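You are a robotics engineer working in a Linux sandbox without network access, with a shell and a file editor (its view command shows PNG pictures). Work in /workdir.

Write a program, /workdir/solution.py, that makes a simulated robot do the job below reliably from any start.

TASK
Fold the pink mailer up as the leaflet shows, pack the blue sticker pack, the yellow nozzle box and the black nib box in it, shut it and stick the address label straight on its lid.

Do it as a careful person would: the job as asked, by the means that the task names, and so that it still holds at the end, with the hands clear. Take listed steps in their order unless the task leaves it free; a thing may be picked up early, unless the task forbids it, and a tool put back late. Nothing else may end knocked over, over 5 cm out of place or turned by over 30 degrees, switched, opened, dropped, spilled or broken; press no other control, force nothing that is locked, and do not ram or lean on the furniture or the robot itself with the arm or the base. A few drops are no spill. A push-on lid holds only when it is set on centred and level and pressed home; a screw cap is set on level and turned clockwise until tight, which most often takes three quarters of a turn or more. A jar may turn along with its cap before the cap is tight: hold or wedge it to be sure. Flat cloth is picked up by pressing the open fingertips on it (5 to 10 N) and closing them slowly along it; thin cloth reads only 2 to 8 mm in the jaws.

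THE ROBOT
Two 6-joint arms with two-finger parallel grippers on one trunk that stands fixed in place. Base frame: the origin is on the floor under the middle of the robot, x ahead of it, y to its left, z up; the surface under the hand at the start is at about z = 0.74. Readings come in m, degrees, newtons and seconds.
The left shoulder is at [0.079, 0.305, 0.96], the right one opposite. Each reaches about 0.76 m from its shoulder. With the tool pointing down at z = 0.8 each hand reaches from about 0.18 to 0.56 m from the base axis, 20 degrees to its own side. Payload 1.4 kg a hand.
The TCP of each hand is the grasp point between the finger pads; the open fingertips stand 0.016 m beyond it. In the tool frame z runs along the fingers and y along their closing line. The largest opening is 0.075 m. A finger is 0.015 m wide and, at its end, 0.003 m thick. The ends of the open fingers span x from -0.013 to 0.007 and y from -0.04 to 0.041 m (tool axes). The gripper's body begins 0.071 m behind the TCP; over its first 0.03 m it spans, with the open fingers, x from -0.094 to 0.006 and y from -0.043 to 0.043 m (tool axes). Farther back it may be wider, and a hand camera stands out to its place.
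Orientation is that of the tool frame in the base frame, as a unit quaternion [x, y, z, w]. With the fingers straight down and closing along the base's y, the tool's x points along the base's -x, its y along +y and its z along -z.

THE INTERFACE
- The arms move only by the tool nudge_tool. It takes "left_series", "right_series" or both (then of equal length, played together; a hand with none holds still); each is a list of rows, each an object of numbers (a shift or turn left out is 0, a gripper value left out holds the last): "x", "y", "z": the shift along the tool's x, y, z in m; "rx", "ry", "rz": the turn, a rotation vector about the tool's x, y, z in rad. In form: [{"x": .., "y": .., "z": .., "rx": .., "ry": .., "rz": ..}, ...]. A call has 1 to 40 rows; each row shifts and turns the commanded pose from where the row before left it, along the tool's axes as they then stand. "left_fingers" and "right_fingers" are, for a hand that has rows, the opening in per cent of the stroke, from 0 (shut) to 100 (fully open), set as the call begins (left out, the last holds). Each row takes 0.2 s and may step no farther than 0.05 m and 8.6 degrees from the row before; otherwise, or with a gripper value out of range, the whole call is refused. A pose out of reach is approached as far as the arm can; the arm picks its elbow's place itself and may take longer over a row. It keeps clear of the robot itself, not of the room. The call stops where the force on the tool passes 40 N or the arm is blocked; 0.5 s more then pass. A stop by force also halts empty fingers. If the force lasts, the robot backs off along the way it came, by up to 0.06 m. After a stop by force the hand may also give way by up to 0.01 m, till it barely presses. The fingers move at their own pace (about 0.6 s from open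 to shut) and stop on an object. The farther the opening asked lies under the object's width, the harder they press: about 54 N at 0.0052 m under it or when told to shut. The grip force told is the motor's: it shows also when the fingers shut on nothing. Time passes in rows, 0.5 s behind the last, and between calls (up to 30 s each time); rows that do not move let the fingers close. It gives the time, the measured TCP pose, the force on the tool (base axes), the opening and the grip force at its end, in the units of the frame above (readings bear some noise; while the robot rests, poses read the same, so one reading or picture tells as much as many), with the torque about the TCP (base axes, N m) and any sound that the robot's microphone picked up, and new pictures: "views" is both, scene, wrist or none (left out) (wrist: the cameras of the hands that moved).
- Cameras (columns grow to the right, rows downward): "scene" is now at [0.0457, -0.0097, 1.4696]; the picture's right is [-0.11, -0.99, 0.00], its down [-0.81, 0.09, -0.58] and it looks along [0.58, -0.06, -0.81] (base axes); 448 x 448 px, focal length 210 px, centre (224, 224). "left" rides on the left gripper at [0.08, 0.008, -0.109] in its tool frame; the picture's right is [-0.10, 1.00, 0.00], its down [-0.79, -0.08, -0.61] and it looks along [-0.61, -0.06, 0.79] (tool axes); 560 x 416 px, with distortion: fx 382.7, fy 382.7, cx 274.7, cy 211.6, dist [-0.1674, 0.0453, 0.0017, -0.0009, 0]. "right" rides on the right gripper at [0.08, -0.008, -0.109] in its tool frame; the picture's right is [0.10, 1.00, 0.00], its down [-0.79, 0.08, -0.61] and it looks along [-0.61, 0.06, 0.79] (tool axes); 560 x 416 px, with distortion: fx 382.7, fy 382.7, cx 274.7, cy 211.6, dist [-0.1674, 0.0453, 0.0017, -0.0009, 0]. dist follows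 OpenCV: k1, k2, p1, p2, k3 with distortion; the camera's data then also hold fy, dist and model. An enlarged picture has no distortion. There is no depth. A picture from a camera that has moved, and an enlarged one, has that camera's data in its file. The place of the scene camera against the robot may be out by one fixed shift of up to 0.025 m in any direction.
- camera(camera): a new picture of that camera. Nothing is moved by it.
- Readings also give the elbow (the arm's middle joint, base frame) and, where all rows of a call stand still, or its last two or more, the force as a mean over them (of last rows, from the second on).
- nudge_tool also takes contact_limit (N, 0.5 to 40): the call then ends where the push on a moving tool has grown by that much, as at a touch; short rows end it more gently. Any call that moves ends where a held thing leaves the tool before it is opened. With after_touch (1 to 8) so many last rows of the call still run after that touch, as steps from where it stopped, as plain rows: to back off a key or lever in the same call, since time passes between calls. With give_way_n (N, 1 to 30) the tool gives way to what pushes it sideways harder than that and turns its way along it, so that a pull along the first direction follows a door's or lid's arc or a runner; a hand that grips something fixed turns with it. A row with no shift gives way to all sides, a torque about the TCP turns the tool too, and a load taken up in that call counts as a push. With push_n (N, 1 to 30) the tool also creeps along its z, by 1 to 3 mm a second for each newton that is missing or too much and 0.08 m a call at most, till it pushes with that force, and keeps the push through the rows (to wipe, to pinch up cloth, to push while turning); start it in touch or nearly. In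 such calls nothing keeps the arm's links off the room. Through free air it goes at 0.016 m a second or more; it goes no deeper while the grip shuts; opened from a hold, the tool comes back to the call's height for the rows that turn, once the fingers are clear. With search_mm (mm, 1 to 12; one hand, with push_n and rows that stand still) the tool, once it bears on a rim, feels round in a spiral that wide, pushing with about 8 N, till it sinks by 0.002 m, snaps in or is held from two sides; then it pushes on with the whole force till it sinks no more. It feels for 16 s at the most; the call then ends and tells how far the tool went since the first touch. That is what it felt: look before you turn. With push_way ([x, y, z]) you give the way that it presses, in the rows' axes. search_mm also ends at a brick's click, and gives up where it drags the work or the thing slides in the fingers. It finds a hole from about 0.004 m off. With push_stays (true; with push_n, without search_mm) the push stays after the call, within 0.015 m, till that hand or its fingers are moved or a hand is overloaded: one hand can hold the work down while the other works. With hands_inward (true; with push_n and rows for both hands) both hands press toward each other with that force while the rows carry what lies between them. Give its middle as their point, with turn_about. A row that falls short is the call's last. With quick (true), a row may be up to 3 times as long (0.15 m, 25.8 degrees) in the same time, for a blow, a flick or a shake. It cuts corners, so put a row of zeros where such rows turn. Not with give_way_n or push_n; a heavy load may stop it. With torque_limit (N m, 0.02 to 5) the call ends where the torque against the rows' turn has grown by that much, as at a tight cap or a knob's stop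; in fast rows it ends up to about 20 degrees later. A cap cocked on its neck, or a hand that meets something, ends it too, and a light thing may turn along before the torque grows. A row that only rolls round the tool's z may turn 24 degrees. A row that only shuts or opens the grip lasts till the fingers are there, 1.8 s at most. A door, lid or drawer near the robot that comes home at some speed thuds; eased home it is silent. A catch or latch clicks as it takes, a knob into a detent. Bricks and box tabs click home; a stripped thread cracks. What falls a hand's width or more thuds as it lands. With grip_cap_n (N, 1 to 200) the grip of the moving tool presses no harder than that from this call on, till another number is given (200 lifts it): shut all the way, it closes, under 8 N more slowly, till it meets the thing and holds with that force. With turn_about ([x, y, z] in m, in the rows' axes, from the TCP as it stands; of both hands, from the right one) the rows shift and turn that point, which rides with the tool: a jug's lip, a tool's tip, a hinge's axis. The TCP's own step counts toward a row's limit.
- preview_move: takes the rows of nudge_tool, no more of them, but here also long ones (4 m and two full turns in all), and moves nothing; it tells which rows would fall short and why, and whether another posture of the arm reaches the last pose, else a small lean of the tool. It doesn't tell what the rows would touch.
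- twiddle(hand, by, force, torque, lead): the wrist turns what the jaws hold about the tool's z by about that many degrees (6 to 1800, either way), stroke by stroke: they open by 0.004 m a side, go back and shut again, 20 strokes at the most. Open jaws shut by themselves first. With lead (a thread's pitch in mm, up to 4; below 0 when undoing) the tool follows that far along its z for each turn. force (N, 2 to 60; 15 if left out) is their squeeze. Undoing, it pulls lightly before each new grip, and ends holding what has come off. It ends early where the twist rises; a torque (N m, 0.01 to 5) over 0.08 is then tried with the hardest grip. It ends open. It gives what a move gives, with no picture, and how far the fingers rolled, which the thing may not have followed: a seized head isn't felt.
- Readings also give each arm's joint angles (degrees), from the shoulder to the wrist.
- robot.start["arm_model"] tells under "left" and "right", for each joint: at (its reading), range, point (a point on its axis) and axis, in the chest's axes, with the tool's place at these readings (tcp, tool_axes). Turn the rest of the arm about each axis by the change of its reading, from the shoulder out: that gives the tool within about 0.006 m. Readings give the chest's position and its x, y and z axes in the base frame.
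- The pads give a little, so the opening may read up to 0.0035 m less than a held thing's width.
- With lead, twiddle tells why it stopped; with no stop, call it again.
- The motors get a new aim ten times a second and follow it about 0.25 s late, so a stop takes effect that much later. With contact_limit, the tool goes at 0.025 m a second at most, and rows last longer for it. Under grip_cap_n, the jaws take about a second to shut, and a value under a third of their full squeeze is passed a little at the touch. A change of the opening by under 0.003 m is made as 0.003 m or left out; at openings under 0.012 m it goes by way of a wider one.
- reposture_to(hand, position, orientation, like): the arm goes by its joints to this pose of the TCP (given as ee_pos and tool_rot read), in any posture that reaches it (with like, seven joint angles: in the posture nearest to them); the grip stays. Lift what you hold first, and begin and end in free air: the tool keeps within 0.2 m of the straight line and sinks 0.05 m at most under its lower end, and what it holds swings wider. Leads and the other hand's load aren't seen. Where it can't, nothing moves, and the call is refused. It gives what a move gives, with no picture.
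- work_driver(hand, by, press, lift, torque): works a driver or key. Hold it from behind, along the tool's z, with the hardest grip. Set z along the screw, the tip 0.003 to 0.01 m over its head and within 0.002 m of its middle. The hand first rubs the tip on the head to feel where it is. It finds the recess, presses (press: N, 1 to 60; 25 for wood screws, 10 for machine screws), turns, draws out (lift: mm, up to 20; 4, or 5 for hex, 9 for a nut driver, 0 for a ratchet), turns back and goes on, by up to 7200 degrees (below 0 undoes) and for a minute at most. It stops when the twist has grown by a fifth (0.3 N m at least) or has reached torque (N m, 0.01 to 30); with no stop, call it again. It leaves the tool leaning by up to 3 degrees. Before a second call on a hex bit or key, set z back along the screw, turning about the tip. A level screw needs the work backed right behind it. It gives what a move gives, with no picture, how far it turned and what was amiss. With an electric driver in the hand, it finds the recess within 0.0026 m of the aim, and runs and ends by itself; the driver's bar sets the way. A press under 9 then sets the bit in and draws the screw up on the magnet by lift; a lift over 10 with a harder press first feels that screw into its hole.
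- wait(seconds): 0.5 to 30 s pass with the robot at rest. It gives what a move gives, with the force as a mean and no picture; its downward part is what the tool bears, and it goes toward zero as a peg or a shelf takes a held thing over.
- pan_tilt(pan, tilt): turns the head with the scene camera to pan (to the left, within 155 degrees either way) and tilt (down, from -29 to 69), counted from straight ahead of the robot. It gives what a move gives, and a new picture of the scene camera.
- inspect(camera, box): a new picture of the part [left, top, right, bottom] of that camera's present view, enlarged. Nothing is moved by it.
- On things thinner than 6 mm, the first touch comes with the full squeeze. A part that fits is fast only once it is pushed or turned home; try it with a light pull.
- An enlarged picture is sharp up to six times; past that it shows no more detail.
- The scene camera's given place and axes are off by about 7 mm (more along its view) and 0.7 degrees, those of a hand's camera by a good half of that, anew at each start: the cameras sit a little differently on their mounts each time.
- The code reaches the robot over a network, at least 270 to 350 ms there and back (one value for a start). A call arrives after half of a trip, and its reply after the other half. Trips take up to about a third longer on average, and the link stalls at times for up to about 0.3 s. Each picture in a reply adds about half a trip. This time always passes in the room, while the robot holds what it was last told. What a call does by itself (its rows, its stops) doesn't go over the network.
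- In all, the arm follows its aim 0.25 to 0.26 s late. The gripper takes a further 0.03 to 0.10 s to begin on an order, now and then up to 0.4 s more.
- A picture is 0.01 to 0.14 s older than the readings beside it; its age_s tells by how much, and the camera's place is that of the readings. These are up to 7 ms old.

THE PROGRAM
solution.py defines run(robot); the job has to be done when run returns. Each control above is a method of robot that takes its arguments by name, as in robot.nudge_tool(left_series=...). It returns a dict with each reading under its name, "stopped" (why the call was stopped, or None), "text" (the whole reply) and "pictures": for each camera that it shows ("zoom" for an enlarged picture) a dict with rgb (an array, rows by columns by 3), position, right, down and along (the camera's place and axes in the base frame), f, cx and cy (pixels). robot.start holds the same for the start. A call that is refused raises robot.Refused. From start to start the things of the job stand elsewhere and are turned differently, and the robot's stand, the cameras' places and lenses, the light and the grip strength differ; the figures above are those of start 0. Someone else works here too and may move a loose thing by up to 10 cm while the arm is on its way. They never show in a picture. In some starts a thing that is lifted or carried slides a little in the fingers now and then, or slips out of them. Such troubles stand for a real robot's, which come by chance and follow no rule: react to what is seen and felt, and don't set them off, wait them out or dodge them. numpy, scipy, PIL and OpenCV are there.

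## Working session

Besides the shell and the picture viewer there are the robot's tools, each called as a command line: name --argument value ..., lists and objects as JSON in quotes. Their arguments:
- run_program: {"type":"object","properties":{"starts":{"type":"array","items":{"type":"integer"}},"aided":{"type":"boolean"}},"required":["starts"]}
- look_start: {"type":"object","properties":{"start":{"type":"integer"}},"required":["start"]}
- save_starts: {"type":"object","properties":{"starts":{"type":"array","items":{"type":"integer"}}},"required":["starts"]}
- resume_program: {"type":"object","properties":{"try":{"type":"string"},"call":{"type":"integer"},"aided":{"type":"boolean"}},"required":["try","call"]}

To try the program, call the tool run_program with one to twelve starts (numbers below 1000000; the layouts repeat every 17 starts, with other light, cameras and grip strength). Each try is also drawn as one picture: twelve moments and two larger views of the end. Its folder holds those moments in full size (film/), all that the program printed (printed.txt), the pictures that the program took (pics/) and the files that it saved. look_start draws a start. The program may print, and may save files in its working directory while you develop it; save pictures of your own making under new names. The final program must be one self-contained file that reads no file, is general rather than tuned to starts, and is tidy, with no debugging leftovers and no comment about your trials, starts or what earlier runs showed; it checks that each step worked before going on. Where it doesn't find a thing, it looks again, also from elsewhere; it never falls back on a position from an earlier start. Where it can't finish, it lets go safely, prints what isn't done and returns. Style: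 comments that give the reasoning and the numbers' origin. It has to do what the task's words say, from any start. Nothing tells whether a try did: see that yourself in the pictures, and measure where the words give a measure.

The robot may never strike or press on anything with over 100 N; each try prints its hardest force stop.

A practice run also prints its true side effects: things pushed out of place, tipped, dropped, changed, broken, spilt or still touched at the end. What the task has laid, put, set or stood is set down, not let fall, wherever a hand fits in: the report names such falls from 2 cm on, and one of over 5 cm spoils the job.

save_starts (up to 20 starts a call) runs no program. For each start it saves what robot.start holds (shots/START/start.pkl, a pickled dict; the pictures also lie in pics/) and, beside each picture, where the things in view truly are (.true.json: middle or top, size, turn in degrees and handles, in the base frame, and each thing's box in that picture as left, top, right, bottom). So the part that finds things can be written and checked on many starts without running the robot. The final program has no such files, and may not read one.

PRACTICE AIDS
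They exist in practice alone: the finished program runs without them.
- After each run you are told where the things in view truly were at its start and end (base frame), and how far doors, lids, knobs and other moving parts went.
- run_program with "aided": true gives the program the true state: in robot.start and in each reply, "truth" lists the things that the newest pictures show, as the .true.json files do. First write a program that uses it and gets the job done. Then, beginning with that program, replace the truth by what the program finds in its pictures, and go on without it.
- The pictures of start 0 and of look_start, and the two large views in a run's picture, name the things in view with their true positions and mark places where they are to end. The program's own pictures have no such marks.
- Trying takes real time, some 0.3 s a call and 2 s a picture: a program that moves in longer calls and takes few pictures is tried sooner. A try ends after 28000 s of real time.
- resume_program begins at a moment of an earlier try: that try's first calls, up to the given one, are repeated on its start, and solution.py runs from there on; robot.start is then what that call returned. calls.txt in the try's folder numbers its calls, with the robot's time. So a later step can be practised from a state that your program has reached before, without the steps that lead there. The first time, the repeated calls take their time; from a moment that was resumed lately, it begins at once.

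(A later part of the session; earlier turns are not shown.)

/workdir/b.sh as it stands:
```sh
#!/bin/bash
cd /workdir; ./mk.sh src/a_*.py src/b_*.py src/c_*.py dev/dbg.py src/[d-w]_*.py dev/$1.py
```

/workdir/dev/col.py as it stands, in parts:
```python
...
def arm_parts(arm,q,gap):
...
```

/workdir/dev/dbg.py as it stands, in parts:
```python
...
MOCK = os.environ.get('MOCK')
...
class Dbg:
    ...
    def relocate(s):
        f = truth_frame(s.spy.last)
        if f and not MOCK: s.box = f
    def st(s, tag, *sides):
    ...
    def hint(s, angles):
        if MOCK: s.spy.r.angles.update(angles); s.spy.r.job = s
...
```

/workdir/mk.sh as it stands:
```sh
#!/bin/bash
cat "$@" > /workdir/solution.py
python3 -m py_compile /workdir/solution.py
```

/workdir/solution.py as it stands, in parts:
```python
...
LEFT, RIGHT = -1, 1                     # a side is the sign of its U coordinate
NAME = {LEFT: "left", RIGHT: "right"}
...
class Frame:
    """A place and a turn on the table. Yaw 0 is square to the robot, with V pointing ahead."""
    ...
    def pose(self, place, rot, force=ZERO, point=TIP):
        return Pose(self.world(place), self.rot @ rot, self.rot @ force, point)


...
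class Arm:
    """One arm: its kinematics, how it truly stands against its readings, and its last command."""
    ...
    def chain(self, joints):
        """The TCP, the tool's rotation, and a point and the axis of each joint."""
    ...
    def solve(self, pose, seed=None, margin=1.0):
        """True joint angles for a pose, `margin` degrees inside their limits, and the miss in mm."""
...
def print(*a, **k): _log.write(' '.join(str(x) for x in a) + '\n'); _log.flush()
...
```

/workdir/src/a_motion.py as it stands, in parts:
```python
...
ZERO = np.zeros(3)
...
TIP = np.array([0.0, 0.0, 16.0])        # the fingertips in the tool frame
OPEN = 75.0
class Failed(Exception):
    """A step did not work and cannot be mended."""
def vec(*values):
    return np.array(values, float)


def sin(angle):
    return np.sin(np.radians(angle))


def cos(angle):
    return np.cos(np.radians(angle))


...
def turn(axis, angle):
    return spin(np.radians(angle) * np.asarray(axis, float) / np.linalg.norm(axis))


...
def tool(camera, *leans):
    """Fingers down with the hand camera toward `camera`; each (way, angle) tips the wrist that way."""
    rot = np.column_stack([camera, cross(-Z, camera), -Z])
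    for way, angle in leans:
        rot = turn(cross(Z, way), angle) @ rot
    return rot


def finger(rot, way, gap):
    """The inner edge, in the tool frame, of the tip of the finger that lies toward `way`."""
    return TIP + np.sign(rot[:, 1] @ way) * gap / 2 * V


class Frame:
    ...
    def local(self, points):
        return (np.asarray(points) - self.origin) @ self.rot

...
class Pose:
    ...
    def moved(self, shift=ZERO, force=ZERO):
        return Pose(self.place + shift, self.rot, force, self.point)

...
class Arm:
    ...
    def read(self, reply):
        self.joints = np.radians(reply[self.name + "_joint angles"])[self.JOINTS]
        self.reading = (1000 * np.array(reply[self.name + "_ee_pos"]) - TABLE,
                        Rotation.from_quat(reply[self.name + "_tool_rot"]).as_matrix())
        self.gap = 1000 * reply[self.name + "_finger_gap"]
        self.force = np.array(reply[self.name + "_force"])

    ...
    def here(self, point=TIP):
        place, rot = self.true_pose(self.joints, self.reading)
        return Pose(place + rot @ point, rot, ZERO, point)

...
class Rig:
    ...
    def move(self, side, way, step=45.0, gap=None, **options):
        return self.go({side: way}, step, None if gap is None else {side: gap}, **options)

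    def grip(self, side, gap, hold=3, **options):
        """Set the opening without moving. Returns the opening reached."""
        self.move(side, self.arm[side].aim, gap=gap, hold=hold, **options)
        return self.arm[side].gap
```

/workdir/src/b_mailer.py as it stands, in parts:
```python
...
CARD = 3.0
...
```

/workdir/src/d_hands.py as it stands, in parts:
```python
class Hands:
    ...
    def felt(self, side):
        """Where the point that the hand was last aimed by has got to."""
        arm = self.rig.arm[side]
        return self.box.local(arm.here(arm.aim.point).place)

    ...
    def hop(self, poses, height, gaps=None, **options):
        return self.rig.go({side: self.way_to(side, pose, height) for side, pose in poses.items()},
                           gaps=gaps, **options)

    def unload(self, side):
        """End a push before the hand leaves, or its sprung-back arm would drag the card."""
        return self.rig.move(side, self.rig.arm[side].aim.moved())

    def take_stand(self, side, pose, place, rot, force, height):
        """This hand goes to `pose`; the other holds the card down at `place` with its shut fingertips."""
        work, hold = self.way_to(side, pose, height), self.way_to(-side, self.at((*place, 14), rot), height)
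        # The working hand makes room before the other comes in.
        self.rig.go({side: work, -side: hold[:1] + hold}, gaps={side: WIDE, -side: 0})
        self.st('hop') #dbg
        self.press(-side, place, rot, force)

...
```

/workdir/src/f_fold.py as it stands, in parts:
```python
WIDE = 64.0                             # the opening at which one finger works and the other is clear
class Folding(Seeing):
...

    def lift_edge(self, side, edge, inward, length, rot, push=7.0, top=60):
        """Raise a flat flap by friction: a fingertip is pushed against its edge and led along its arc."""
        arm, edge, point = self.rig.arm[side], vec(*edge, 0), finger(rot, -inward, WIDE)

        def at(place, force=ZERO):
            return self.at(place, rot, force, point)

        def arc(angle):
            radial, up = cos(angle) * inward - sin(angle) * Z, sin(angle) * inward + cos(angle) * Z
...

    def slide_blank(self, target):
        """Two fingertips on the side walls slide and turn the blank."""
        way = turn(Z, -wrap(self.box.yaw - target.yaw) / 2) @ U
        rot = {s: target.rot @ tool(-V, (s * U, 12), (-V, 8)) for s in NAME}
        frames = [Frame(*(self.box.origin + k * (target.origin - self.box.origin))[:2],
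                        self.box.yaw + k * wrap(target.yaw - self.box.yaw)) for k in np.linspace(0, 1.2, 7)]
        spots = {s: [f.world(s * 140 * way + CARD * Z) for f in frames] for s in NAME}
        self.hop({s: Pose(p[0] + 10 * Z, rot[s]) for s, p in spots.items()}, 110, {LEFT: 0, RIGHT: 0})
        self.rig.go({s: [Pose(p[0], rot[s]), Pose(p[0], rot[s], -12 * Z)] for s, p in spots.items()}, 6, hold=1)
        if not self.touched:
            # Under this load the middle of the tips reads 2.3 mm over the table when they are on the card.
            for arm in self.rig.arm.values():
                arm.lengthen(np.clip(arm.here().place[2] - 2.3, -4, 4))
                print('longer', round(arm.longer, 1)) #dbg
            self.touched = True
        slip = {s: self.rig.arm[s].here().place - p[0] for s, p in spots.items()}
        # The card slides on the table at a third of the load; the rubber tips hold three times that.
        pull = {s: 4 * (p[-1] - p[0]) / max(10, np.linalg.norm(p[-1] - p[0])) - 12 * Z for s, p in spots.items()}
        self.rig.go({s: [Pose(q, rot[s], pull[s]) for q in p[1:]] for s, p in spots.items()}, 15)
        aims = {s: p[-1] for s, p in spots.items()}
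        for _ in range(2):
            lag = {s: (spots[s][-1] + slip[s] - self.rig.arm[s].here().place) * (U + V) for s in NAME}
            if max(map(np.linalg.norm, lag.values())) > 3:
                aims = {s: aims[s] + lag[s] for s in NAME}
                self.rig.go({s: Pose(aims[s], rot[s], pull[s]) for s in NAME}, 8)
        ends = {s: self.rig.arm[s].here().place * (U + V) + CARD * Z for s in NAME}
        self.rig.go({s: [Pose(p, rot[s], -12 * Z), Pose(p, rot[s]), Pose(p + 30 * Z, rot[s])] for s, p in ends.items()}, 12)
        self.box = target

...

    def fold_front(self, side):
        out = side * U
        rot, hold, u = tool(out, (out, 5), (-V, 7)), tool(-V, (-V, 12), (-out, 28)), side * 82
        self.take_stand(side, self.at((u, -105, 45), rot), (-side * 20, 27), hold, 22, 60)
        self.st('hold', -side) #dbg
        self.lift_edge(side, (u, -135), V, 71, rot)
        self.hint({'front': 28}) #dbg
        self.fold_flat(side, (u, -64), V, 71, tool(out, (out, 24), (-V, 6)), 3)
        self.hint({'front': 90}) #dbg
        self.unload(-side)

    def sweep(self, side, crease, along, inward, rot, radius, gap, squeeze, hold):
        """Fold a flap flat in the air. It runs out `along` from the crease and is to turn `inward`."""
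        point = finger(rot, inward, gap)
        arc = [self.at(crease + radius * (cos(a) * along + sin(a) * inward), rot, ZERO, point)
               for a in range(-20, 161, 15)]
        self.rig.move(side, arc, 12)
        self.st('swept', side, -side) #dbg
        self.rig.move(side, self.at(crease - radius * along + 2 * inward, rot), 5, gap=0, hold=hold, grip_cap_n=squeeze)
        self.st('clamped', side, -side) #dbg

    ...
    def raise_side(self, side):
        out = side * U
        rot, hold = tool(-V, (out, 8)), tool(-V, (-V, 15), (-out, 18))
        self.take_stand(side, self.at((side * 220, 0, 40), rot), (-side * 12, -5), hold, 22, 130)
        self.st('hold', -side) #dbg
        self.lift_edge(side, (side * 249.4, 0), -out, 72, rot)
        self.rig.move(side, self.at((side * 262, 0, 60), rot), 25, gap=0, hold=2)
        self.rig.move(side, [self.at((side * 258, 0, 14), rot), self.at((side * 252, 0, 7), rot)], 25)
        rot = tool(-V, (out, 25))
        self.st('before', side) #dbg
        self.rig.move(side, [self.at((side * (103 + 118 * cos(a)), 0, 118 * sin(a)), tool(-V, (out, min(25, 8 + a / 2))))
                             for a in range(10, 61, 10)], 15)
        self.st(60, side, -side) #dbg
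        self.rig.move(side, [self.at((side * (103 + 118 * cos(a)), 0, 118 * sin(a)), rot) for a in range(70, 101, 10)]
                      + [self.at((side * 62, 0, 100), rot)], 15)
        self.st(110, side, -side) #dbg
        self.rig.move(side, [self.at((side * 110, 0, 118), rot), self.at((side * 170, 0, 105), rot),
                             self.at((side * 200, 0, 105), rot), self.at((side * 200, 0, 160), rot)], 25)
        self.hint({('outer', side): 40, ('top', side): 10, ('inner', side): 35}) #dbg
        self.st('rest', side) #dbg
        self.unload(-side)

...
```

```bash
cd /workdir
python3 - <<'E'
import re
p='src/f_fold.py'; s=open(p).read()
a=s.index('    def lift_edge'); b=s.index('    def slide_blank')
new='''    def lift_edge(self, side, edge, inward, length, rot, top=60):
        """Raise a flat flap by friction: a fingertip is pushed against its edge and led along its arc."""
        arm, edge, point = self.rig.arm[side], vec(*edge, 0), finger(rot, -inward, WIDE)

        def at(place, force=ZERO):
            return self.at(place, rot, force, point)

        def arc(angle):
            radial, up = cos(angle) * inward - sin(angle) * Z, sin(angle) * inward + cos(angle) * Z
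            return at(start + length * (inward - radial), min(8, 4 + 1.5 * angle) * radial + min(angle / 5, 2) * up)
        for clearance in (6, 8, 4.5, 10):
            clear = edge - clearance * inward
            self.rig.move(side, [at(clear + 25 * Z), at(clear + 8 * Z)], 25, gap=WIDE, hold=1)
            aim = clear + (clear + 8 * Z - self.felt(side))
            self.rig.move(side, at(aim, -8 * Z), 3, hold=1)
            self.st('touch', side) #dbg
            # The rubber tip sticks to the table till its load is nearly gone. Eased off by half a
            # millimetre a row it then slides into the edge; any faster and it shoots over the card.
            start = aim + self.felt(side)[2] * Z + clearance * inward
            rises = [*np.arange(0, 3.5, 0.5), 3.6, 4.4, 6, 8.5, 12, 17, 22]
            self.rig.move(side, [at(start, 4 * inward - 4 * Z)] + [arc(np.degrees(rise / length)) for rise in rises])
            self.st('22', side, -side) #dbg
            # A tip that has slipped off springs inward by the 17 mm or so that the push bends the arm.
            lifted = (self.felt(side) - edge) @ inward < 13
            if lifted:
                self.rig.move(side, [arc(a) for a in range(26, top + 1, 6)])
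                self.st('top', side, -side) #dbg
            self.rig.move(side, [arm.aim.moved(force=arm.aim.force / 3), arm.aim.moved(self.box.rot @ (8 * Z - 30 * inward))], 12)
            if lifted:
                return
        raise Failed("a flap does not lift off the table")

    def fold_flat(self, side, crease, inward, length, rot, hold, start=28, push=0.0):
        """Push a flap that rests at `start` over until it lies on the card: only then does it rest upright."""
        crease, radius, point = vec(*crease, CARD), length - 20, finger(rot, -inward, WIDE)
        deep = min(15, length * sin(start) + 1)

        def at(place, force=ZERO):
            return self.at(crease + place, rot, force, point)

        def on_edge(angle, force):
            return at((length * sin(angle) - deep) * Z - length * cos(angle) * inward, force * inward)

        def on_face(angle, force=0.0):
            return at(radius * (sin(angle) * Z - cos(angle) * inward), force * (sin(angle) * inward + cos(angle) * Z))
        # The tip rises with the flap's edge at first: sliding up the pad it would lock by friction.
        self.rig.move(side, [at(height * Z - (length + 9) * inward) for height in (45, 4 if push == 0 else 0)], 25, gap=WIDE)
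        self.rig.move(side, [at(on_edge(start, 0).place[2] * Z - CARD * Z - (length * cos(start) - 2) * inward), on_edge(start + 1, push * 0.6)]
                      + [on_edge(a, push) for a in np.linspace(start + 5, 45, 4)], 8)
        self.st('45', side, -side) #dbg
        self.rig.move(side, [on_edge(a, push * share) for a, share in ((56, 0.9), (67, 0.75), (78, 0.65))], 10)
        self.st('78', side, -side) #dbg
        self.rig.move(side, [on_face(a, 0.7 * push) for a in range(92, 130, 12)], 10)
        self.st('128', side, -side) #dbg
        self.rig.move(side, [on_face(a, 0.7 * push) for a in range(140, 170, 12)] + [at(radius * inward + 3 * Z, -(8 + push) * Z)], 10, hold=hold)
        self.st('flat', side, -side) #dbg
        self.rig.move(side, [on_face(a) for a in (150, 120, 90)] + [at(height * Z - 25 * inward) for height in (radius, 95)], 25)
        self.st('rest', side) #dbg

'''
s=s[:a]+new+s[b:]
a=s.index('    def fold_front(self'); b=s.index('    def sweep')
new='''    def pinch_front(self, side):
        """The front crease is too stiff for a push on the edge alone. So one fingertip stands on the crease,
        the other closes into the thumb notch, and the hand rolls over the first one."""
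        arm, rot, far = self.rig.arm[side], tool(side * U, (-V, 2)), vec(0, -64, CARD)
        point = finger(rot, V, OPEN)
        self.hop({side: self.at(far + 8 * Z, rot, ZERO, point), -side: self.at((-side * 200, 0, 150), tool(-V, (-side * U, 15)))},
                 60, {side: OPEN, -side: 0}, hold=1)
        aim = far + (far + 8 * Z - self.felt(side))
        # 26 N bends the wrist enough to level the two tips on table and card.
        self.rig.move(side, [self.at(aim, rot, ZERO, point), self.at(aim - 37 * V - 2 * Z, rot, -26 * Z, ZERO + TIP)], 3, hold=1)
        self.st('press', side) #dbg
        self.rig.grip(side, 0, hold=6, grip_cap_n=12)
        self.st('shut', side) #dbg
        if arm.gap > 55 or MOCK:
            point = finger(rot, V, arm.gap if not MOCK else 62)
            pivot = self.box.local(arm.here(point).place)
            self.rig.move(side, [self.at(pivot, turn(-U, a) @ rot, -26 * Z, point)
                                 for a in (1, 2, 3, 4, 6, 8, 10, 12, 15, 18, 21, 25, 30, 35)], hold=4)
            self.st('35', side) #dbg
        self.rig.move(side, arm.aim.moved(), gap=OPEN, hold=2)
        self.rig.move(side, arm.aim.moved(40 * Z))
        self.st('rest') #dbg

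    def fold_front(self, side):
        out = side * U
        self.pinch_front(side)
        self.relocate()
        rot, hold, u = tool(out, (out, 24), (-V, 6)), tool(-out, (-out, 30), (-V, 5)), side * 58
        self.take_stand(side, self.at((u, -111, 50), rot), (0, 28), hold, 30, 60)
        self.st('hold', -side) #dbg
        self.hint({'front': 12}) #dbg
        holder = self.rig.arm[-side].aim
        self.rig.move(-side, holder.moved(force=holder.force - 4 * self.box.rot @ V))
        self.fold_flat(side, (u, -64), V, 71, rot, 3, 12, 8)
        self.hint({'front': 90}) #dbg
        self.unload(-side)

'''
s=s[:a]+new+s[b:]
s=s.replace("""        self.rig.move(side, self.at((side * 262, 0, 60), rot), 25, gap=0, hold=2)
        self.rig.move(side, [self.at((side * 258, 0, 14), rot), self.at((side * 252, 0, 7), rot)], 25)
""","""        self.rig.move(side, self.at((side * 262, 0, 95), rot), 25)
        self.rig.grip(side, 0)
        self.rig.move(side, [self.at((side * 262, 0, 14), rot), self.at((side * 252, 0, 7), rot)], 25)
""")
open(p,'w').write(s)
E
sed -i 's/^STOP=.*/STOP=99/' dev/x1.py; ./b.sh x1; python3 dev/mock.py 9 366,-68; python3 dev/mock.py 11 375,50
```

```text
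cal
  view arms=38(f-b/f+b)
drag
target 200 [366. -68.   0.] 0
longer 0.7
longer 0.7
front
  hop arms=37(plate/f-b)
  hold arms=39(plate/f-b)
  45 arms=10(plate/f-b)
  78 arms=0(plate/f-b)
  128 arms=0(f-b/f-b)
  flat arms=0(f+b/f-b)
fearL
  wall held arms=0(f-b/f-b) plates=0(r:f+b/front)
  clamped plates=0(l:f+b/front)
fearR
  wall held plates=0(l:f+b/front)
  clamped plates=0(r:f-b/front)
bearL
  flat arms=38(f-b/plate)
  rest arms=40(f-b/plate)
bearR
  flat arms=38(plate/f+b)
  rest arms=40(plate/f+b)
sides
back
rollL
  0 plates=0(l:f+b/('front ear', -1))
rollR
  0 plates=0(r:f+b/('front ear', 1))
time 296
cal
  view arms=38(f-b/f+b)
drag
target 200 [375.  50.   0.] 0
longer 0.7
longer 0.7
front
  hop arms=37(f+b/plate)
  hold arms=39(f+b/plate)
  45 arms=10(f+b/plate)
  78 arms=0(f+b/plate)
  128 arms=0(f+b/f+b)
  flat arms=0(f+b/f-b)
fearL
  wall held arms=0(f+b/f+b) plates=0(r:f+b/front)
  clamped plates=0(l:f+b/front)
fearR
  wall held plates=0(l:f+b/front)
  clamped plates=0(r:f-b/front)
bearL
  flat arms=38(f-b/plate)
  rest arms=40(f-b/plate)
bearR
  flat arms=38(plate/f+b)
  rest arms=40(plate/f+b)
sides
back
rollL
  0 plates=0(r:f+b/('front ear', 1))
rollR
  0 plates=0(l:f+b/('front ear', -1))
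time 297
```

```bash
cd /workdir; cat dev/col.py; cat > dev/q1.py <<'E'
import sys,os,pickle,itertools,numpy as np
sys.path.insert(0,'/workdir/dev'); sys.path.insert(0,'/workdir'); os.environ['MOCK']='9'
from solution import *
import col
start=pickle.load(open('/workdir/shots/9/start.pkl','rb')); A={s:Arm(start,s) for s in NAME}
class FK:
    def __init__(s,a): s.a=a
    def fk(s,q,full): p,R,P,A=s.a.chain(q); return (p+s.a.shift)/1000,R,(P+s.a.shift)/1000,A
def parts(side,pose,gap):
    a=A[side]; q,m=a.solve(pose,a.home); mg=np.degrees(np.minimum(q-a.low,a.high-q)).min()
    return col.arm_parts(FK(a),q,gap),m,mg
def dist(P,Q):
    b=(99,'')
    for x,u in P.items():
        for y,v in Q.items():
            if (np.maximum(u.min(0)-v.max(0),v.min(0)-u.max(0))).max()<b[0]: b=min(b,(col.dist(u,v),x+'/'+y))
    return b
if __name__=='__main__':
  box=Frame(370,-40,0); out=U
  for lean in (24,33):
    rot=tool(out,(out,lean),(-V,6)); pt=finger(rot,-V,64)
    for u in (70,85):
        PP=[parts(RIGHT,box.pose(vec(u,v,z),rot,ZERO,pt),64) for v,z in ((-133,3),(-114,40),(-64,55),(-30,42),(-12,6))]
        for hu in (0,15):
            for nm,h in (('rob35',tool(-V,(-V,10),(-out,35))),('rob45',tool(-V,(-V,5),(-out,45))),('rob52',tool(-V,(-V,0),(-out,52))),('out36',tool(-out,(-out,36)))):
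                H,m,mg=parts(LEFT,box.pose(vec(hu,27,3),h),0)
                print(lean,u,hu,nm,round(m),round(mg),[round(dist(P[0],H)[0]) for P in PP],'low',round(min(v[:,2].min() for k,v in H.items() if k not in('f+a','f-a'))))
E
python3 dev/q1.py
```

```text
# offline collision model: convex point sets per link
import numpy as np
from scipy.spatial import ConvexHull
def cyl(a,b,r,n=10):
    a=np.array(a,float);b=np.array(b,float);d=b-a;d/=np.linalg.norm(d)
    e=np.cross(d,[0.3,0.5,0.81]);e/=np.linalg.norm(e);f=np.cross(d,e);t=np.arange(n)*2*np.pi/n
    c=r*(np.cos(t)[:,None]*e+np.sin(t)[:,None]*f); return np.r_[a+c,b+c]
def box(x,y,z): return np.array([(a,b,c) for a in x for b in y for c in z],float)
def hand_parts(gap):
    P={}
    for s,n in((1,'f+'),(-1,'f-')):
        g=gap/2
        P[n+'a']=np.array([(x,s*y,z) for x,t,z in[(6,2,16),(-5,2,16),(6,6,-12),(-32,4,-12)] for y in(g,g+t)],float)
        P[n+'b']=np.array([(x,s*y,z) for x,t,z in[(6,6,-12),(-32,4,-12),(6,21,-50),(-70,12,-42),(-94,10,-52),(6,26,-72),(-94,26,-72)] for y in(g,g+t)],float)
    P['plate']=box((-94,6),(-44,44),(-71,-92))
    P['motor']=cyl((-44.5,0,-92),(-44.5,0,-135),30)
    P['cam']=box((72,106),(-22,22),(-138,-103)); P['stalk']=cyl((-20,0,-124),(85,0,-120),5,6)
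    return P
def arm_parts(arm,q,gap):
    p,R,P,A=arm.fk(q,True); out={k:p*1000+v@R.T for k,v in hand_parts(gap).items()}
    P=P*1000; z=R[:,2]; c5=p*1000+R@np.array([-44.5,0,-166]); a5=(P[4]-c5); a5/=np.linalg.norm(a5)
    out['m6']=cyl(c5+32*z,c5-30*z,31)
    out['m5']=cyl(c5+30*a5,c5+92*a5,31)
    out['l4']=np.r_[cyl(c5+35*a5,c5+75*a5,28),cyl(P[3]-32*A[3],P[3]+32*A[3],32)]
    out['fore']=cyl(P[3],P[2]+(P[3]-P[2])*0.15,38)
    out['upper']=cyl(P[1],P[2],42)
    return out
def dist(A,B,it=40):
    """distance between convex hulls (Frank-Wolfe/Gilbert), 0 if they meet"""
    x=A.mean(0)-B.mean(0); lo=-1e9
    for _ in range(it):
        n=np.linalg.norm(x)
        if n<0.3: return 0.
        s=A[np.argmin(A@x)]-B[np.argmax(B@x)]; lo=max(lo,s@x/n)
        if n-lo<0.5 or lo>60: break
        d=s-x; x=x+d*min(1,-(x@d)/(d@d))
    return max(lo,0.)
24 70 0 rob35 0 66 [53, 64, 56, 48, 29] low 21
24 70 0 rob45 0 53 [72, 81, 66, 62, 46] low 18
24 70 0 rob52 0 44 [91, 99, 82, 67, 57] low 16
24 70 0 out36 0 61 [39, 26, 6, 0, 0] low 22
24 70 15 rob35 0 67 [38, 57, 43, 35, 15] low 21
24 70 15 rob45 0 54 [60, 66, 60, 51, 32] low 18
24 70 15 rob52 0 44 [76, 85, 71, 62, 44] low 16
24 70 15 out36 0 61 [38, 22, 0, 0, 0] low 22
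24 85 0 rob35 0 66 [65, 73, 68, 61, 44] low 21
24 85 0 rob45 0 53 [87, 94, 78, 66, 60] low 18
24 85 0 rob52 0 44 [99, 99, 93, 80, 66] low 16
24 85 0 out36 0 61 [40, 34, 19, 11, 0] low 22
24 85 15 rob35 0 67 [53, 64, 56, 48, 29] low 21
24 85 15 rob45 0 54 [72, 81, 66, 62, 46] low 18
24 85 15 rob52 0 44 [91, 99, 82, 67, 57] low 16
24 85 15 out36 0 61 [39, 26, 6, 0, 0] low 22
33 70 0 rob35 0 66 [65, 75, 61, 60, 47] low 21
33 70 0 rob45 0 53 [88, 98, 82, 70, 64] low 18
33 70 0 rob52 0 44 [99, 99, 90, 79, 67] low 16
33 70 0 out36 0 61 [43, 35, 19, 10, 0] low 22
33 70 15 rob35 0 67 [57, 61, 54, 48, 34] low 21
33 70 15 rob45 0 54 [73, 84, 69, 63, 50] low 18
33 70 15 rob52 0 44 [92, 96, 76, 65, 54] low 16
33 70 15 out36 0 61 [40, 28, 4, 0, 0] low 22
33 85 0 rob35 0 66 [80, 88, 73, 64, 61] low 21
33 85 0 rob45 0 53 [99, 99, 94, 83, 72] low 18
33 85 0 rob52 0 44 [99, 99, 99, 92, 80] low 16
33 85 0 out36 0 61 [50, 44, 33, 24, 10] low 22
33 85 15 rob35 0 67 [65, 75, 61, 60, 47] low 21
33 85 15 rob45 0 54 [88, 98, 82, 70, 64] low 18
33 85 15 rob52 0 44 [99, 99, 90, 79, 67] low 16
33 85 15 out36 0 61 [43, 35, 19, 10, 0] low 22
```

```bash
cd /workdir; python3 - <<'E'
p='src/f_fold.py'; s=open(p).read()
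s=s.replace("tool(out, (out, 24), (-V, 6)), tool(-out, (-out, 30), (-V, 5)), side * 58","tool(out, (out, 31), (-V, 6)), tool(-V, (V, 3), (-out, 38)), side * 70")
s=s.replace("self.take_stand(side, self.at((u, -111, 50), rot), (0, 28), hold, 30, 60)","self.take_stand(side, self.at((u, -111, 50), rot), (side * 3, 28), hold, 30, 60)")
s=s.replace("""        self.fold_flat(side, (u, -64), V, 71, rot, 3, 12, 8)
        self.hint({'front': 90}) #dbg
""","""        self.hint({'front': 90}) #dbg
        self.fold_flat(side, (u, -64), V, 71, rot, 3, 12, 8)
""")
open(p,'w').write(s)
E
./b.sh x1; python3 dev/mock.py 9 366,-68 | sed -n '7,22p'; python3 dev/mock.py 11 375,50 | sed -n '7,22p'
```

```text
front
  45 plates=0(r:f-b/front)
  128 plates=1(r:f+b/front)
fearL
  wall held plates=0(r:f+b/front)
  clamped plates=0(l:f+b/front)
fearR
  wall held plates=0(l:f+b/front)
  clamped plates=0(r:f-b/front)
bearL
  flat arms=38(f-b/plate)
  rest arms=40(f-b/plate)
bearR
  flat arms=38(plate/f+b)
  rest arms=40(plate/f+b)
sides
front
  45 plates=0(l:f+b/front)
  128 plates=1(l:f-b/front)
fearL
  wall held plates=0(r:f+b/front)
  clamped plates=0(l:f+b/front)
fearR
  wall held plates=0(l:f+b/front)
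  clamped plates=0(r:f-b/front)
bearL
  flat arms=38(f-b/plate)
  rest arms=40(f-b/plate)
bearR
  flat arms=38(plate/f+b)
  rest arms=40(plate/f+b)
sides
```

run_program --starts '[9,0,11,14]' --aided true

```text
start 9: the program ran to its end; ended at 342 s after 154 calls; force stops 3, the hardest at 59 N; side effects: none; picture: runs/035_start9/film.png
truly, at the start (base frame, m): pink mailer middle [0.432, -0.023, 0.741], turned -64.0 degrees; blue sticker pack middle [0.521, -0.464, 0.756], turned -101.0 degrees; pink mailer inside top [0.435, -0.022, 0.743], turned -64.0 degrees; yellow nozzle box middle [0.605, -0.48, 0.756], turned -101.0 degrees; black nib box middle [0.438, -0.447, 0.756], turned -101.0 degrees; address label middle [0.372, 0.33, 0.815], turned -106.0 degrees; label feeder middle [0.409, 0.319, 0.777], turned -106.0 degrees; pink mailer left inner wall middle [0.339, 0.172, 0.741], turned to 0.0 degrees (shut 90.0, open 0.0); pink mailer left wall top middle [0.355, 0.137, 0.741], turned to 0.0 degrees (shut 90.0, open 0.0); order goods board middle [0.521, -0.464, 0.744], turned -101.0 degrees; pink mailer left outer wall middle [0.372, 0.102, 0.741], turned to 0.0 degrees (shut 90.0, open 0.0); pink mailer left back ear middle [0.465, 0.135, 0.741], turned to 0.0 degrees (shut 90.0, open 0.0); pink mailer left front ear middle [0.288, 0.05, 0.741], turned to -0.0 degrees (shut 90.0, open 0.0); pink mailer left lid wing middle [0.559, 0.169, 0.741], turned to 0.0 degrees (shut 90.0, open 0.0)
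truly, at the end (base frame, m): pink mailer middle [0.271, -0.108, 0.789], turned -72.0 degrees; blue sticker pack middle [0.521, -0.464, 0.756], turned -101.0 degrees; yellow nozzle box middle [0.605, -0.48, 0.756], turned -101.0 degrees; black nib box middle [0.438, -0.447, 0.756], turned -101.0 degrees; address label middle [0.372, 0.33, 0.815], turned -106.0 degrees; pink mailer right inner wall middle [0.365, -0.202, 0.842], turned to 73.3 degrees (shut 90.0, open 0.0); pink mailer right wall top middle [0.359, -0.235, 0.829], turned to 25.1 degrees (shut 90.0, open 0.0); pink mailer right outer wall middle [0.33, -0.22, 0.808], turned to 51.7 degrees (shut 90.0, open 0.0); pink mailer right front ear middle [0.274, -0.241, 0.872], turned to -16.9 degrees (shut 90.0, open 0.0); pink mailer left inner wall middle [0.289, 0.026, 0.841], turned to 90.9 degrees (shut 90.0, open 0.0); pink mailer right back ear middle [0.376, -0.181, 0.771], turned to 84.3 degrees (shut 90.0, open 0.0); pink mailer left wall top middle [0.265, 0.049, 0.828], turned to 8.3 degrees (shut 90.0, open 0.0); pink mailer front wall middle [0.243, -0.117, 0.869], turned to 63.1 degrees (shut 90.0, open 0.0); pink mailer left back ear middle [0.313, 0.012, 0.771], turned to 87.7 degrees (shut 90.0, open 0.0); pink mailer left outer wall middle [0.251, 0.019, 0.807], turned to 50.4 degrees (shut 90.0, open 0.0); pink mailer left front ear middle [0.196, 0.002, 0.871], turned to -14.5 degrees (shut 90.0, open 0.0)
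truly, parts that move: pink mailer left inner wall turns from 90 (shut) to 0 (open) degrees: 0 at the start, 0 to 153.8 on the way, 90.9 at the end; pink mailer left wall top turns from 90 (shut) to 0 (open) degrees: 0 at the start, -21.3 to 34.9 on the way, 8.3 at the end; pink mailer left outer wall turns from 90 (shut) to 0 (open) degrees: 0 at the start, 0 to 90.5 on the way, 50.4 at the end; pink mailer left back ear turns from 90 (shut) to 0 (open) degrees: 0 at the start, 0 to 172 on the way, 87.7 at the end; pink mailer left front ear turns from 90 (shut) to 0 (open) degrees: -0 at the start, -38.4 to -0 on the way, -14.5 at the end; pink mailer left lid wing turns from 90 (shut) to 0 (open) degrees: 0 at the start, -1.4 to 0.6 on the way, 0.6 at the end; pink mailer right front ear turns from 90 (shut) to 0 (open) degrees: -0 at the start, -38.4 to 0.1 on the way, -16.9 at the end; pink mailer right inner wall turns from 90 (shut) to 0 (open) degrees: 0 at the start, 0 to 138.2 on the way, 73.3 at the end

start 0: the program ran to its end; ended at 339 s after 154 calls; force stops 8, the hardest at 55 N; side effects: mo box right inner is still touched; picture: runs/035_start0/film.png
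truly, at the start (base frame, m): pink mailer middle [0.367, -0.044, 0.741], turned -120.0 degrees; blue sticker pack middle [0.459, -0.447, 0.756], turned 165.0 degrees; pink mailer inside top [0.371, -0.046, 0.743], turned -120.0 degrees; yellow nozzle box middle [0.436, -0.529, 0.756], turned 165.0 degrees; black nib box middle [0.482, -0.366, 0.756], turned 165.0 degrees; address label middle [0.432, 0.34, 0.815], turned -102.0 degrees; label feeder middle [0.469, 0.331, 0.777], turned -102.0 degrees; pink mailer right inner wall middle [0.258, -0.231, 0.741], turned to 0.0 degrees (shut 90.0, open 0.0); pink mailer right wall top middle [0.277, -0.198, 0.741], turned to 0.0 degrees (shut 90.0, open 0.0); pink mailer right outer wall middle [0.297, -0.164, 0.741], turned to 0.0 degrees (shut 90.0, open 0.0); pink mailer right back ear middle [0.387, -0.205, 0.741], turned to 0.0 degrees (shut 90.0, open 0.0); pink mailer right front ear middle [0.218, -0.106, 0.741], turned to -0.0 degrees (shut 90.0, open 0.0); pink mailer right lid wing middle [0.478, -0.247, 0.741], turned to 0.0 degrees (shut 90.0, open 0.0); pink mailer back wall middle [0.453, -0.095, 0.741], turned to -0.0 degrees (shut 90.0, open 0.0); pink mailer left front ear middle [0.348, 0.116, 0.741], turned to -0.0 degrees (shut 90.0, open 0.0); order goods board middle [0.459, -0.447, 0.744], turned 165.0 degrees
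truly, at the end (base frame, m): pink mailer middle [0.345, 0.067, 0.761], turned -106.0 degrees; blue sticker pack middle [0.459, -0.447, 0.756], turned 165.0 degrees; pink mailer inside top [0.349, 0.066, 0.761], turned -106.0 degrees; yellow nozzle box middle [0.436, -0.529, 0.756], turned 165.0 degrees; black nib box middle [0.482, -0.366, 0.756], turned 165.0 degrees; address label middle [0.445, 0.364, 0.815], turned -106.0 degrees; pink mailer right inner wall middle [0.34, -0.066, 0.864], turned to 13.9 degrees (shut 90.0, open 0.0); pink mailer right wall top middle [0.329, -0.063, 0.827], turned to 6.9 degrees (shut 90.0, open 0.0); pink mailer left outer wall middle [0.384, 0.2, 0.761], turned to 0.1 degrees (shut 90.0, open 0.0); pink mailer left front ear middle [0.292, 0.217, 0.791], turned to 0.2 degrees (shut 90.0, open 0.0); pink mailer right outer wall middle [0.322, -0.047, 0.792], turned to 69.9 degrees (shut 90.0, open 0.0); pink mailer left back ear middle [0.452, 0.137, 0.781], turned to 95.0 degrees (shut 90.0, open 0.0); pink mailer left wall top middle [0.395, 0.237, 0.761], turned to -0.9 degrees (shut 90.0, open 0.0); pink mailer front wall middle [0.254, 0.093, 0.79], turned to 0.4 degrees (shut 90.0, open 0.0); pink mailer right back ear middle [0.397, -0.05, 0.781], turned to 94.9 degrees (shut 90.0, open 0.0); pink mailer left inner wall middle [0.406, 0.274, 0.76], turned to -0.7 degrees (shut 90.0, open 0.0)
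truly, parts that move: pink mailer right inner wall turns from 90 (shut) to 0 (open) degrees: 0 at the start, 0 to 37.5 on the way, 13.9 at the end; pink mailer right wall top turns from 90 (shut) to 0 (open) degrees: 0 at the start, 0 to 19.4 on the way, 6.9 at the end; pink mailer right outer wall turns from 90 (shut) to 0 (open) degrees: 0 at the start, 0 to 98.2 on the way, 69.9 at the end; pink mailer right back ear turns from 90 (shut) to 0 (open) degrees: 0 at the start, 0 to 172 on the way, 94.9 at the end; pink mailer right front ear turns from 90 (shut) to 0 (open) degrees: -0 at the start, -0 to 1.1 on the way, 1.1 at the end; pink mailer right lid wing turns from 90 (shut) to 0 (open) degrees: 0 at the start, -0.9 to 2.2 on the way, 1.5 at the end; pink mailer back wall turns from 90 (shut) to 0 (open) degrees: -0 at the start, -0 to 92.1 on the way, 40.1 at the end; pink mailer left front ear turns from 90 (shut) to 0 (open) degrees: -0 at the start, -0 to 0.2 on the way, 0.2 at the end

start 11: the program ran to its end; ended at 340 s after 154 calls; force stops 3, the hardest at 54 N; side effects: none; picture: runs/035_start11/film.png
truly, at the start (base frame, m): pink mailer middle [0.403, 0.12, 0.741], turned -89.0 degrees; blue sticker pack middle [0.361, -0.365, 0.756], turned 14.0 degrees; pink mailer inside top [0.407, 0.12, 0.743], turned -89.0 degrees; yellow nozzle box middle [0.341, -0.282, 0.756], turned 14.0 degrees; black nib box middle [0.381, -0.447, 0.756], turned 14.0 degrees; address label middle [0.469, 0.41, 0.815], turned -61.0 degrees; pink mailer front wall middle [0.304, 0.118, 0.741], turned to 0.0 degrees (shut 90.0, open 0.0); pink mailer right front ear middle [0.307, -0.01, 0.741], turned to -0.0 degrees (shut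 90.0, open 0.0); pink mailer right inner wall middle [0.407, -0.096, 0.741], turned to 0.0 degrees (shut 90.0, open 0.0); pink mailer left front ear middle [0.302, 0.247, 0.741], turned to -0.0 degrees (shut 90.0, open 0.0); pink mailer right outer wall middle [0.406, -0.019, 0.741], turned to 0.0 degrees (shut 90.0, open 0.0); pink mailer right wall top middle [0.407, -0.057, 0.741], turned to 0.0 degrees (shut 90.0, open 0.0); order goods board middle [0.361, -0.365, 0.744], turned 14.0 degrees; pink mailer left outer wall middle [0.4, 0.259, 0.741], turned to 0.0 degrees (shut 90.0, open 0.0); pink mailer back wall middle [0.503, 0.122, 0.741], turned to -0.0 degrees (shut 90.0, open 0.0); pink mailer left wall top middle [0.4, 0.298, 0.741], turned to 0.0 degrees (shut 90.0, open 0.0)
truly, at the end (base frame, m): pink mailer middle [0.27, 0.096, 0.79], turned -99.0 degrees; blue sticker pack middle [0.361, -0.365, 0.756], turned 14.0 degrees; pink mailer inside top [0.274, 0.095, 0.788], turned -99.0 degrees; yellow nozzle box middle [0.341, -0.282, 0.756], turned 14.0 degrees; black nib box middle [0.381, -0.447, 0.756], turned 14.0 degrees; pink mailer left inner wall middle [0.348, 0.204, 0.842], turned to 73.5 degrees (shut 90.0, open 0.0); pink mailer left wall top middle [0.337, 0.236, 0.829], turned to 25.8 degrees (shut 90.0, open 0.0); pink mailer right inner wall middle [0.313, -0.036, 0.844], turned to 80.8 degrees (shut 90.0, open 0.0); pink mailer left outer wall middle [0.31, 0.217, 0.808], turned to 51.6 degrees (shut 90.0, open 0.0); pink mailer left front ear middle [0.254, 0.228, 0.873], turned to -16.3 degrees (shut 90.0, open 0.0); pink mailer left back ear middle [0.361, 0.185, 0.77], turned to 86.1 degrees (shut 90.0, open 0.0); pink mailer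 right wall top middle [0.291, -0.059, 0.828], turned to 10.0 degrees (shut 90.0, open 0.0); pink mailer right outer wall middle [0.272, -0.031, 0.808], turned to 51.0 degrees (shut 90.0, open 0.0); pink mailer front wall middle [0.242, 0.1, 0.871], turned to 63.3 degrees (shut 90.0, open 0.0); pink mailer right back ear middle [0.33, -0.016, 0.77], turned to 87.1 degrees (shut 90.0, open 0.0); pink mailer right front ear middle [0.216, -0.025, 0.872], turned to -13.9 degrees (shut 90.0, open 0.0)
truly, parts that move: pink mailer front wall turns from 90 (shut) to 0 (open) degrees: 0 at the start, 0 to 150 on the way, 63.3 at the end; pink mailer right front ear turns from 90 (shut) to 0 (open) degrees: -0 at the start, -40.9 to 0.3 on the way, -13.9 at the end; pink mailer right inner wall turns from 90 (shut) to 0 (open) degrees: 0 at the start, 0 to 138.4 on the way, 80.8 at the end; pink mailer left front ear turns from 90 (shut) to 0 (open) degrees: -0 at the start, -40.9 to 0.1 on the way, -16.3 at the end; pink mailer right outer wall turns from 90 (shut) to 0 (open) degrees: 0 at the start, 0 to 90.5 on the way, 51 at the end; pink mailer right wall top turns from 90 (shut) to 0 (open) degrees: 0 at the start, -11.1 to 24.1 on the way, 10 at the end; pink mailer left outer wall turns from 90 (shut) to 0 (open) degrees: 0 at the start, 0 to 90.5 on the way, 51.6 at the end; pink mailer back wall turns from 90 (shut) to 0 (open) degrees: -0 at the start, -0.1 to 92.1 on the way, 91.9 at the end

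start 14: the program ran to its end; ended at 341 s after 154 calls; force stops 4, the hardest at 60 N; side effects: none; picture: runs/035_start14/film.png
truly, at the start (base frame, m): pink mailer middle [0.415, 0.064, 0.741], turned -97.0 degrees; blue sticker pack middle [0.549, -0.402, 0.756], turned 63.0 degrees; pink mailer inside top [0.419, 0.063, 0.743], turned -97.0 degrees; yellow nozzle box middle [0.473, -0.364, 0.756], turned 63.0 degrees; black nib box middle [0.624, -0.441, 0.756], turned 63.0 degrees; address label middle [0.474, 0.411, 0.815], turned -117.0 degrees; label feeder middle [0.508, 0.394, 0.777], turned -117.0 degrees; pink mailer left inner wall middle [0.442, 0.278, 0.741], turned to 0.0 degrees (shut 90.0, open 0.0); pink mailer left front ear middle [0.334, 0.204, 0.741], turned to -0.0 degrees (shut 90.0, open 0.0); pink mailer left wall top middle [0.437, 0.24, 0.741], turned to 0.0 degrees (shut 90.0, open 0.0); pink mailer left outer wall middle [0.432, 0.202, 0.741], turned to 0.0 degrees (shut 90.0, open 0.0); order goods board middle [0.549, -0.402, 0.744], turned 63.0 degrees; pink mailer left back ear middle [0.529, 0.179, 0.741], turned to 0.0 degrees (shut 90.0, open 0.0); pink mailer front wall middle [0.317, 0.076, 0.741], turned to 0.0 degrees (shut 90.0, open 0.0)
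truly, at the end (base frame, m): pink mailer middle [0.378, 0.013, 0.742], turned -89.0 degrees; blue sticker pack middle [0.549, -0.402, 0.756], turned 63.0 degrees; pink mailer inside top [0.382, 0.013, 0.743], turned -89.0 degrees; yellow nozzle box middle [0.473, -0.364, 0.756], turned 63.0 degrees; black nib box middle [0.624, -0.441, 0.756], turned 63.0 degrees; pink mailer right inner wall middle [0.382, -0.172, 0.81], turned to 32.1 degrees (shut 90.0, open 0.0); pink mailer right wall top middle [0.381, -0.156, 0.776], turned to 8.4 degrees (shut 90.0, open 0.0); pink mailer right outer wall middle [0.381, -0.122, 0.758], turned to 27.2 degrees (shut 90.0, open 0.0); pink mailer right front ear middle [0.298, -0.114, 0.773], turned to -26.1 degrees (shut 90.0, open 0.0); pink mailer left inner wall middle [0.374, 0.166, 0.818], turned to 67.1 degrees (shut 90.0, open 0.0); pink mailer front wall middle [0.307, 0.012, 0.776], turned to 79.8 degrees (shut 90.0, open 0.0); pink mailer right back ear middle [0.451, -0.083, 0.786], turned to 94.4 degrees (shut 90.0, open 0.0); pink mailer left back ear middle [0.447, 0.112, 0.786], turned to 94.8 degrees (shut 90.0, open 0.0); pink mailer left front ear middle [0.291, 0.137, 0.773], turned to -28.8 degrees (shut 90.0, open 0.0); pink mailer left outer wall middle [0.375, 0.146, 0.761], turned to 34.0 degrees (shut 90.0, open 0.0); pink mailer back wall middle [0.469, 0.015, 0.765], turned to 40.9 degrees (shut 90.0, open 0.0)
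truly, parts that move: pink mailer left inner wall turns from 90 (shut) to 0 (open) degrees: 0 at the start, -0.1 to 115.3 on the way, 67.1 at the end; pink mailer left front ear turns from 90 (shut) to 0 (open) degrees: -0 at the start, -53.9 to 0.1 on the way, -28.8 at the end; pink mailer left wall top turns from 90 (shut) to 0 (open) degrees: 0 at the start, 0 to 51.5 on the way, 13.4 at the end; pink mailer left outer wall turns from 90 (shut) to 0 (open) degrees: 0 at the start, 0 to 76.9 on the way, 34 at the end; pink mailer left back ear turns from 90 (shut) to 0 (open) degrees: 0 at the start, 0 to 172 on the way, 94.8 at the end; pink mailer front wall turns from 90 (shut) to 0 (open) degrees: 0 at the start, 0 to 153 on the way, 79.8 at the end; pink mailer right inner wall turns from 90 (shut) to 0 (open) degrees: 0 at the start, -0.1 to 67.3 on the way, 32.1 at the end; pink mailer right wall top turns from 90 (shut) to 0 (open) degrees: 0 at the start, 0 to 22 on the way, 8.4 at the end
```

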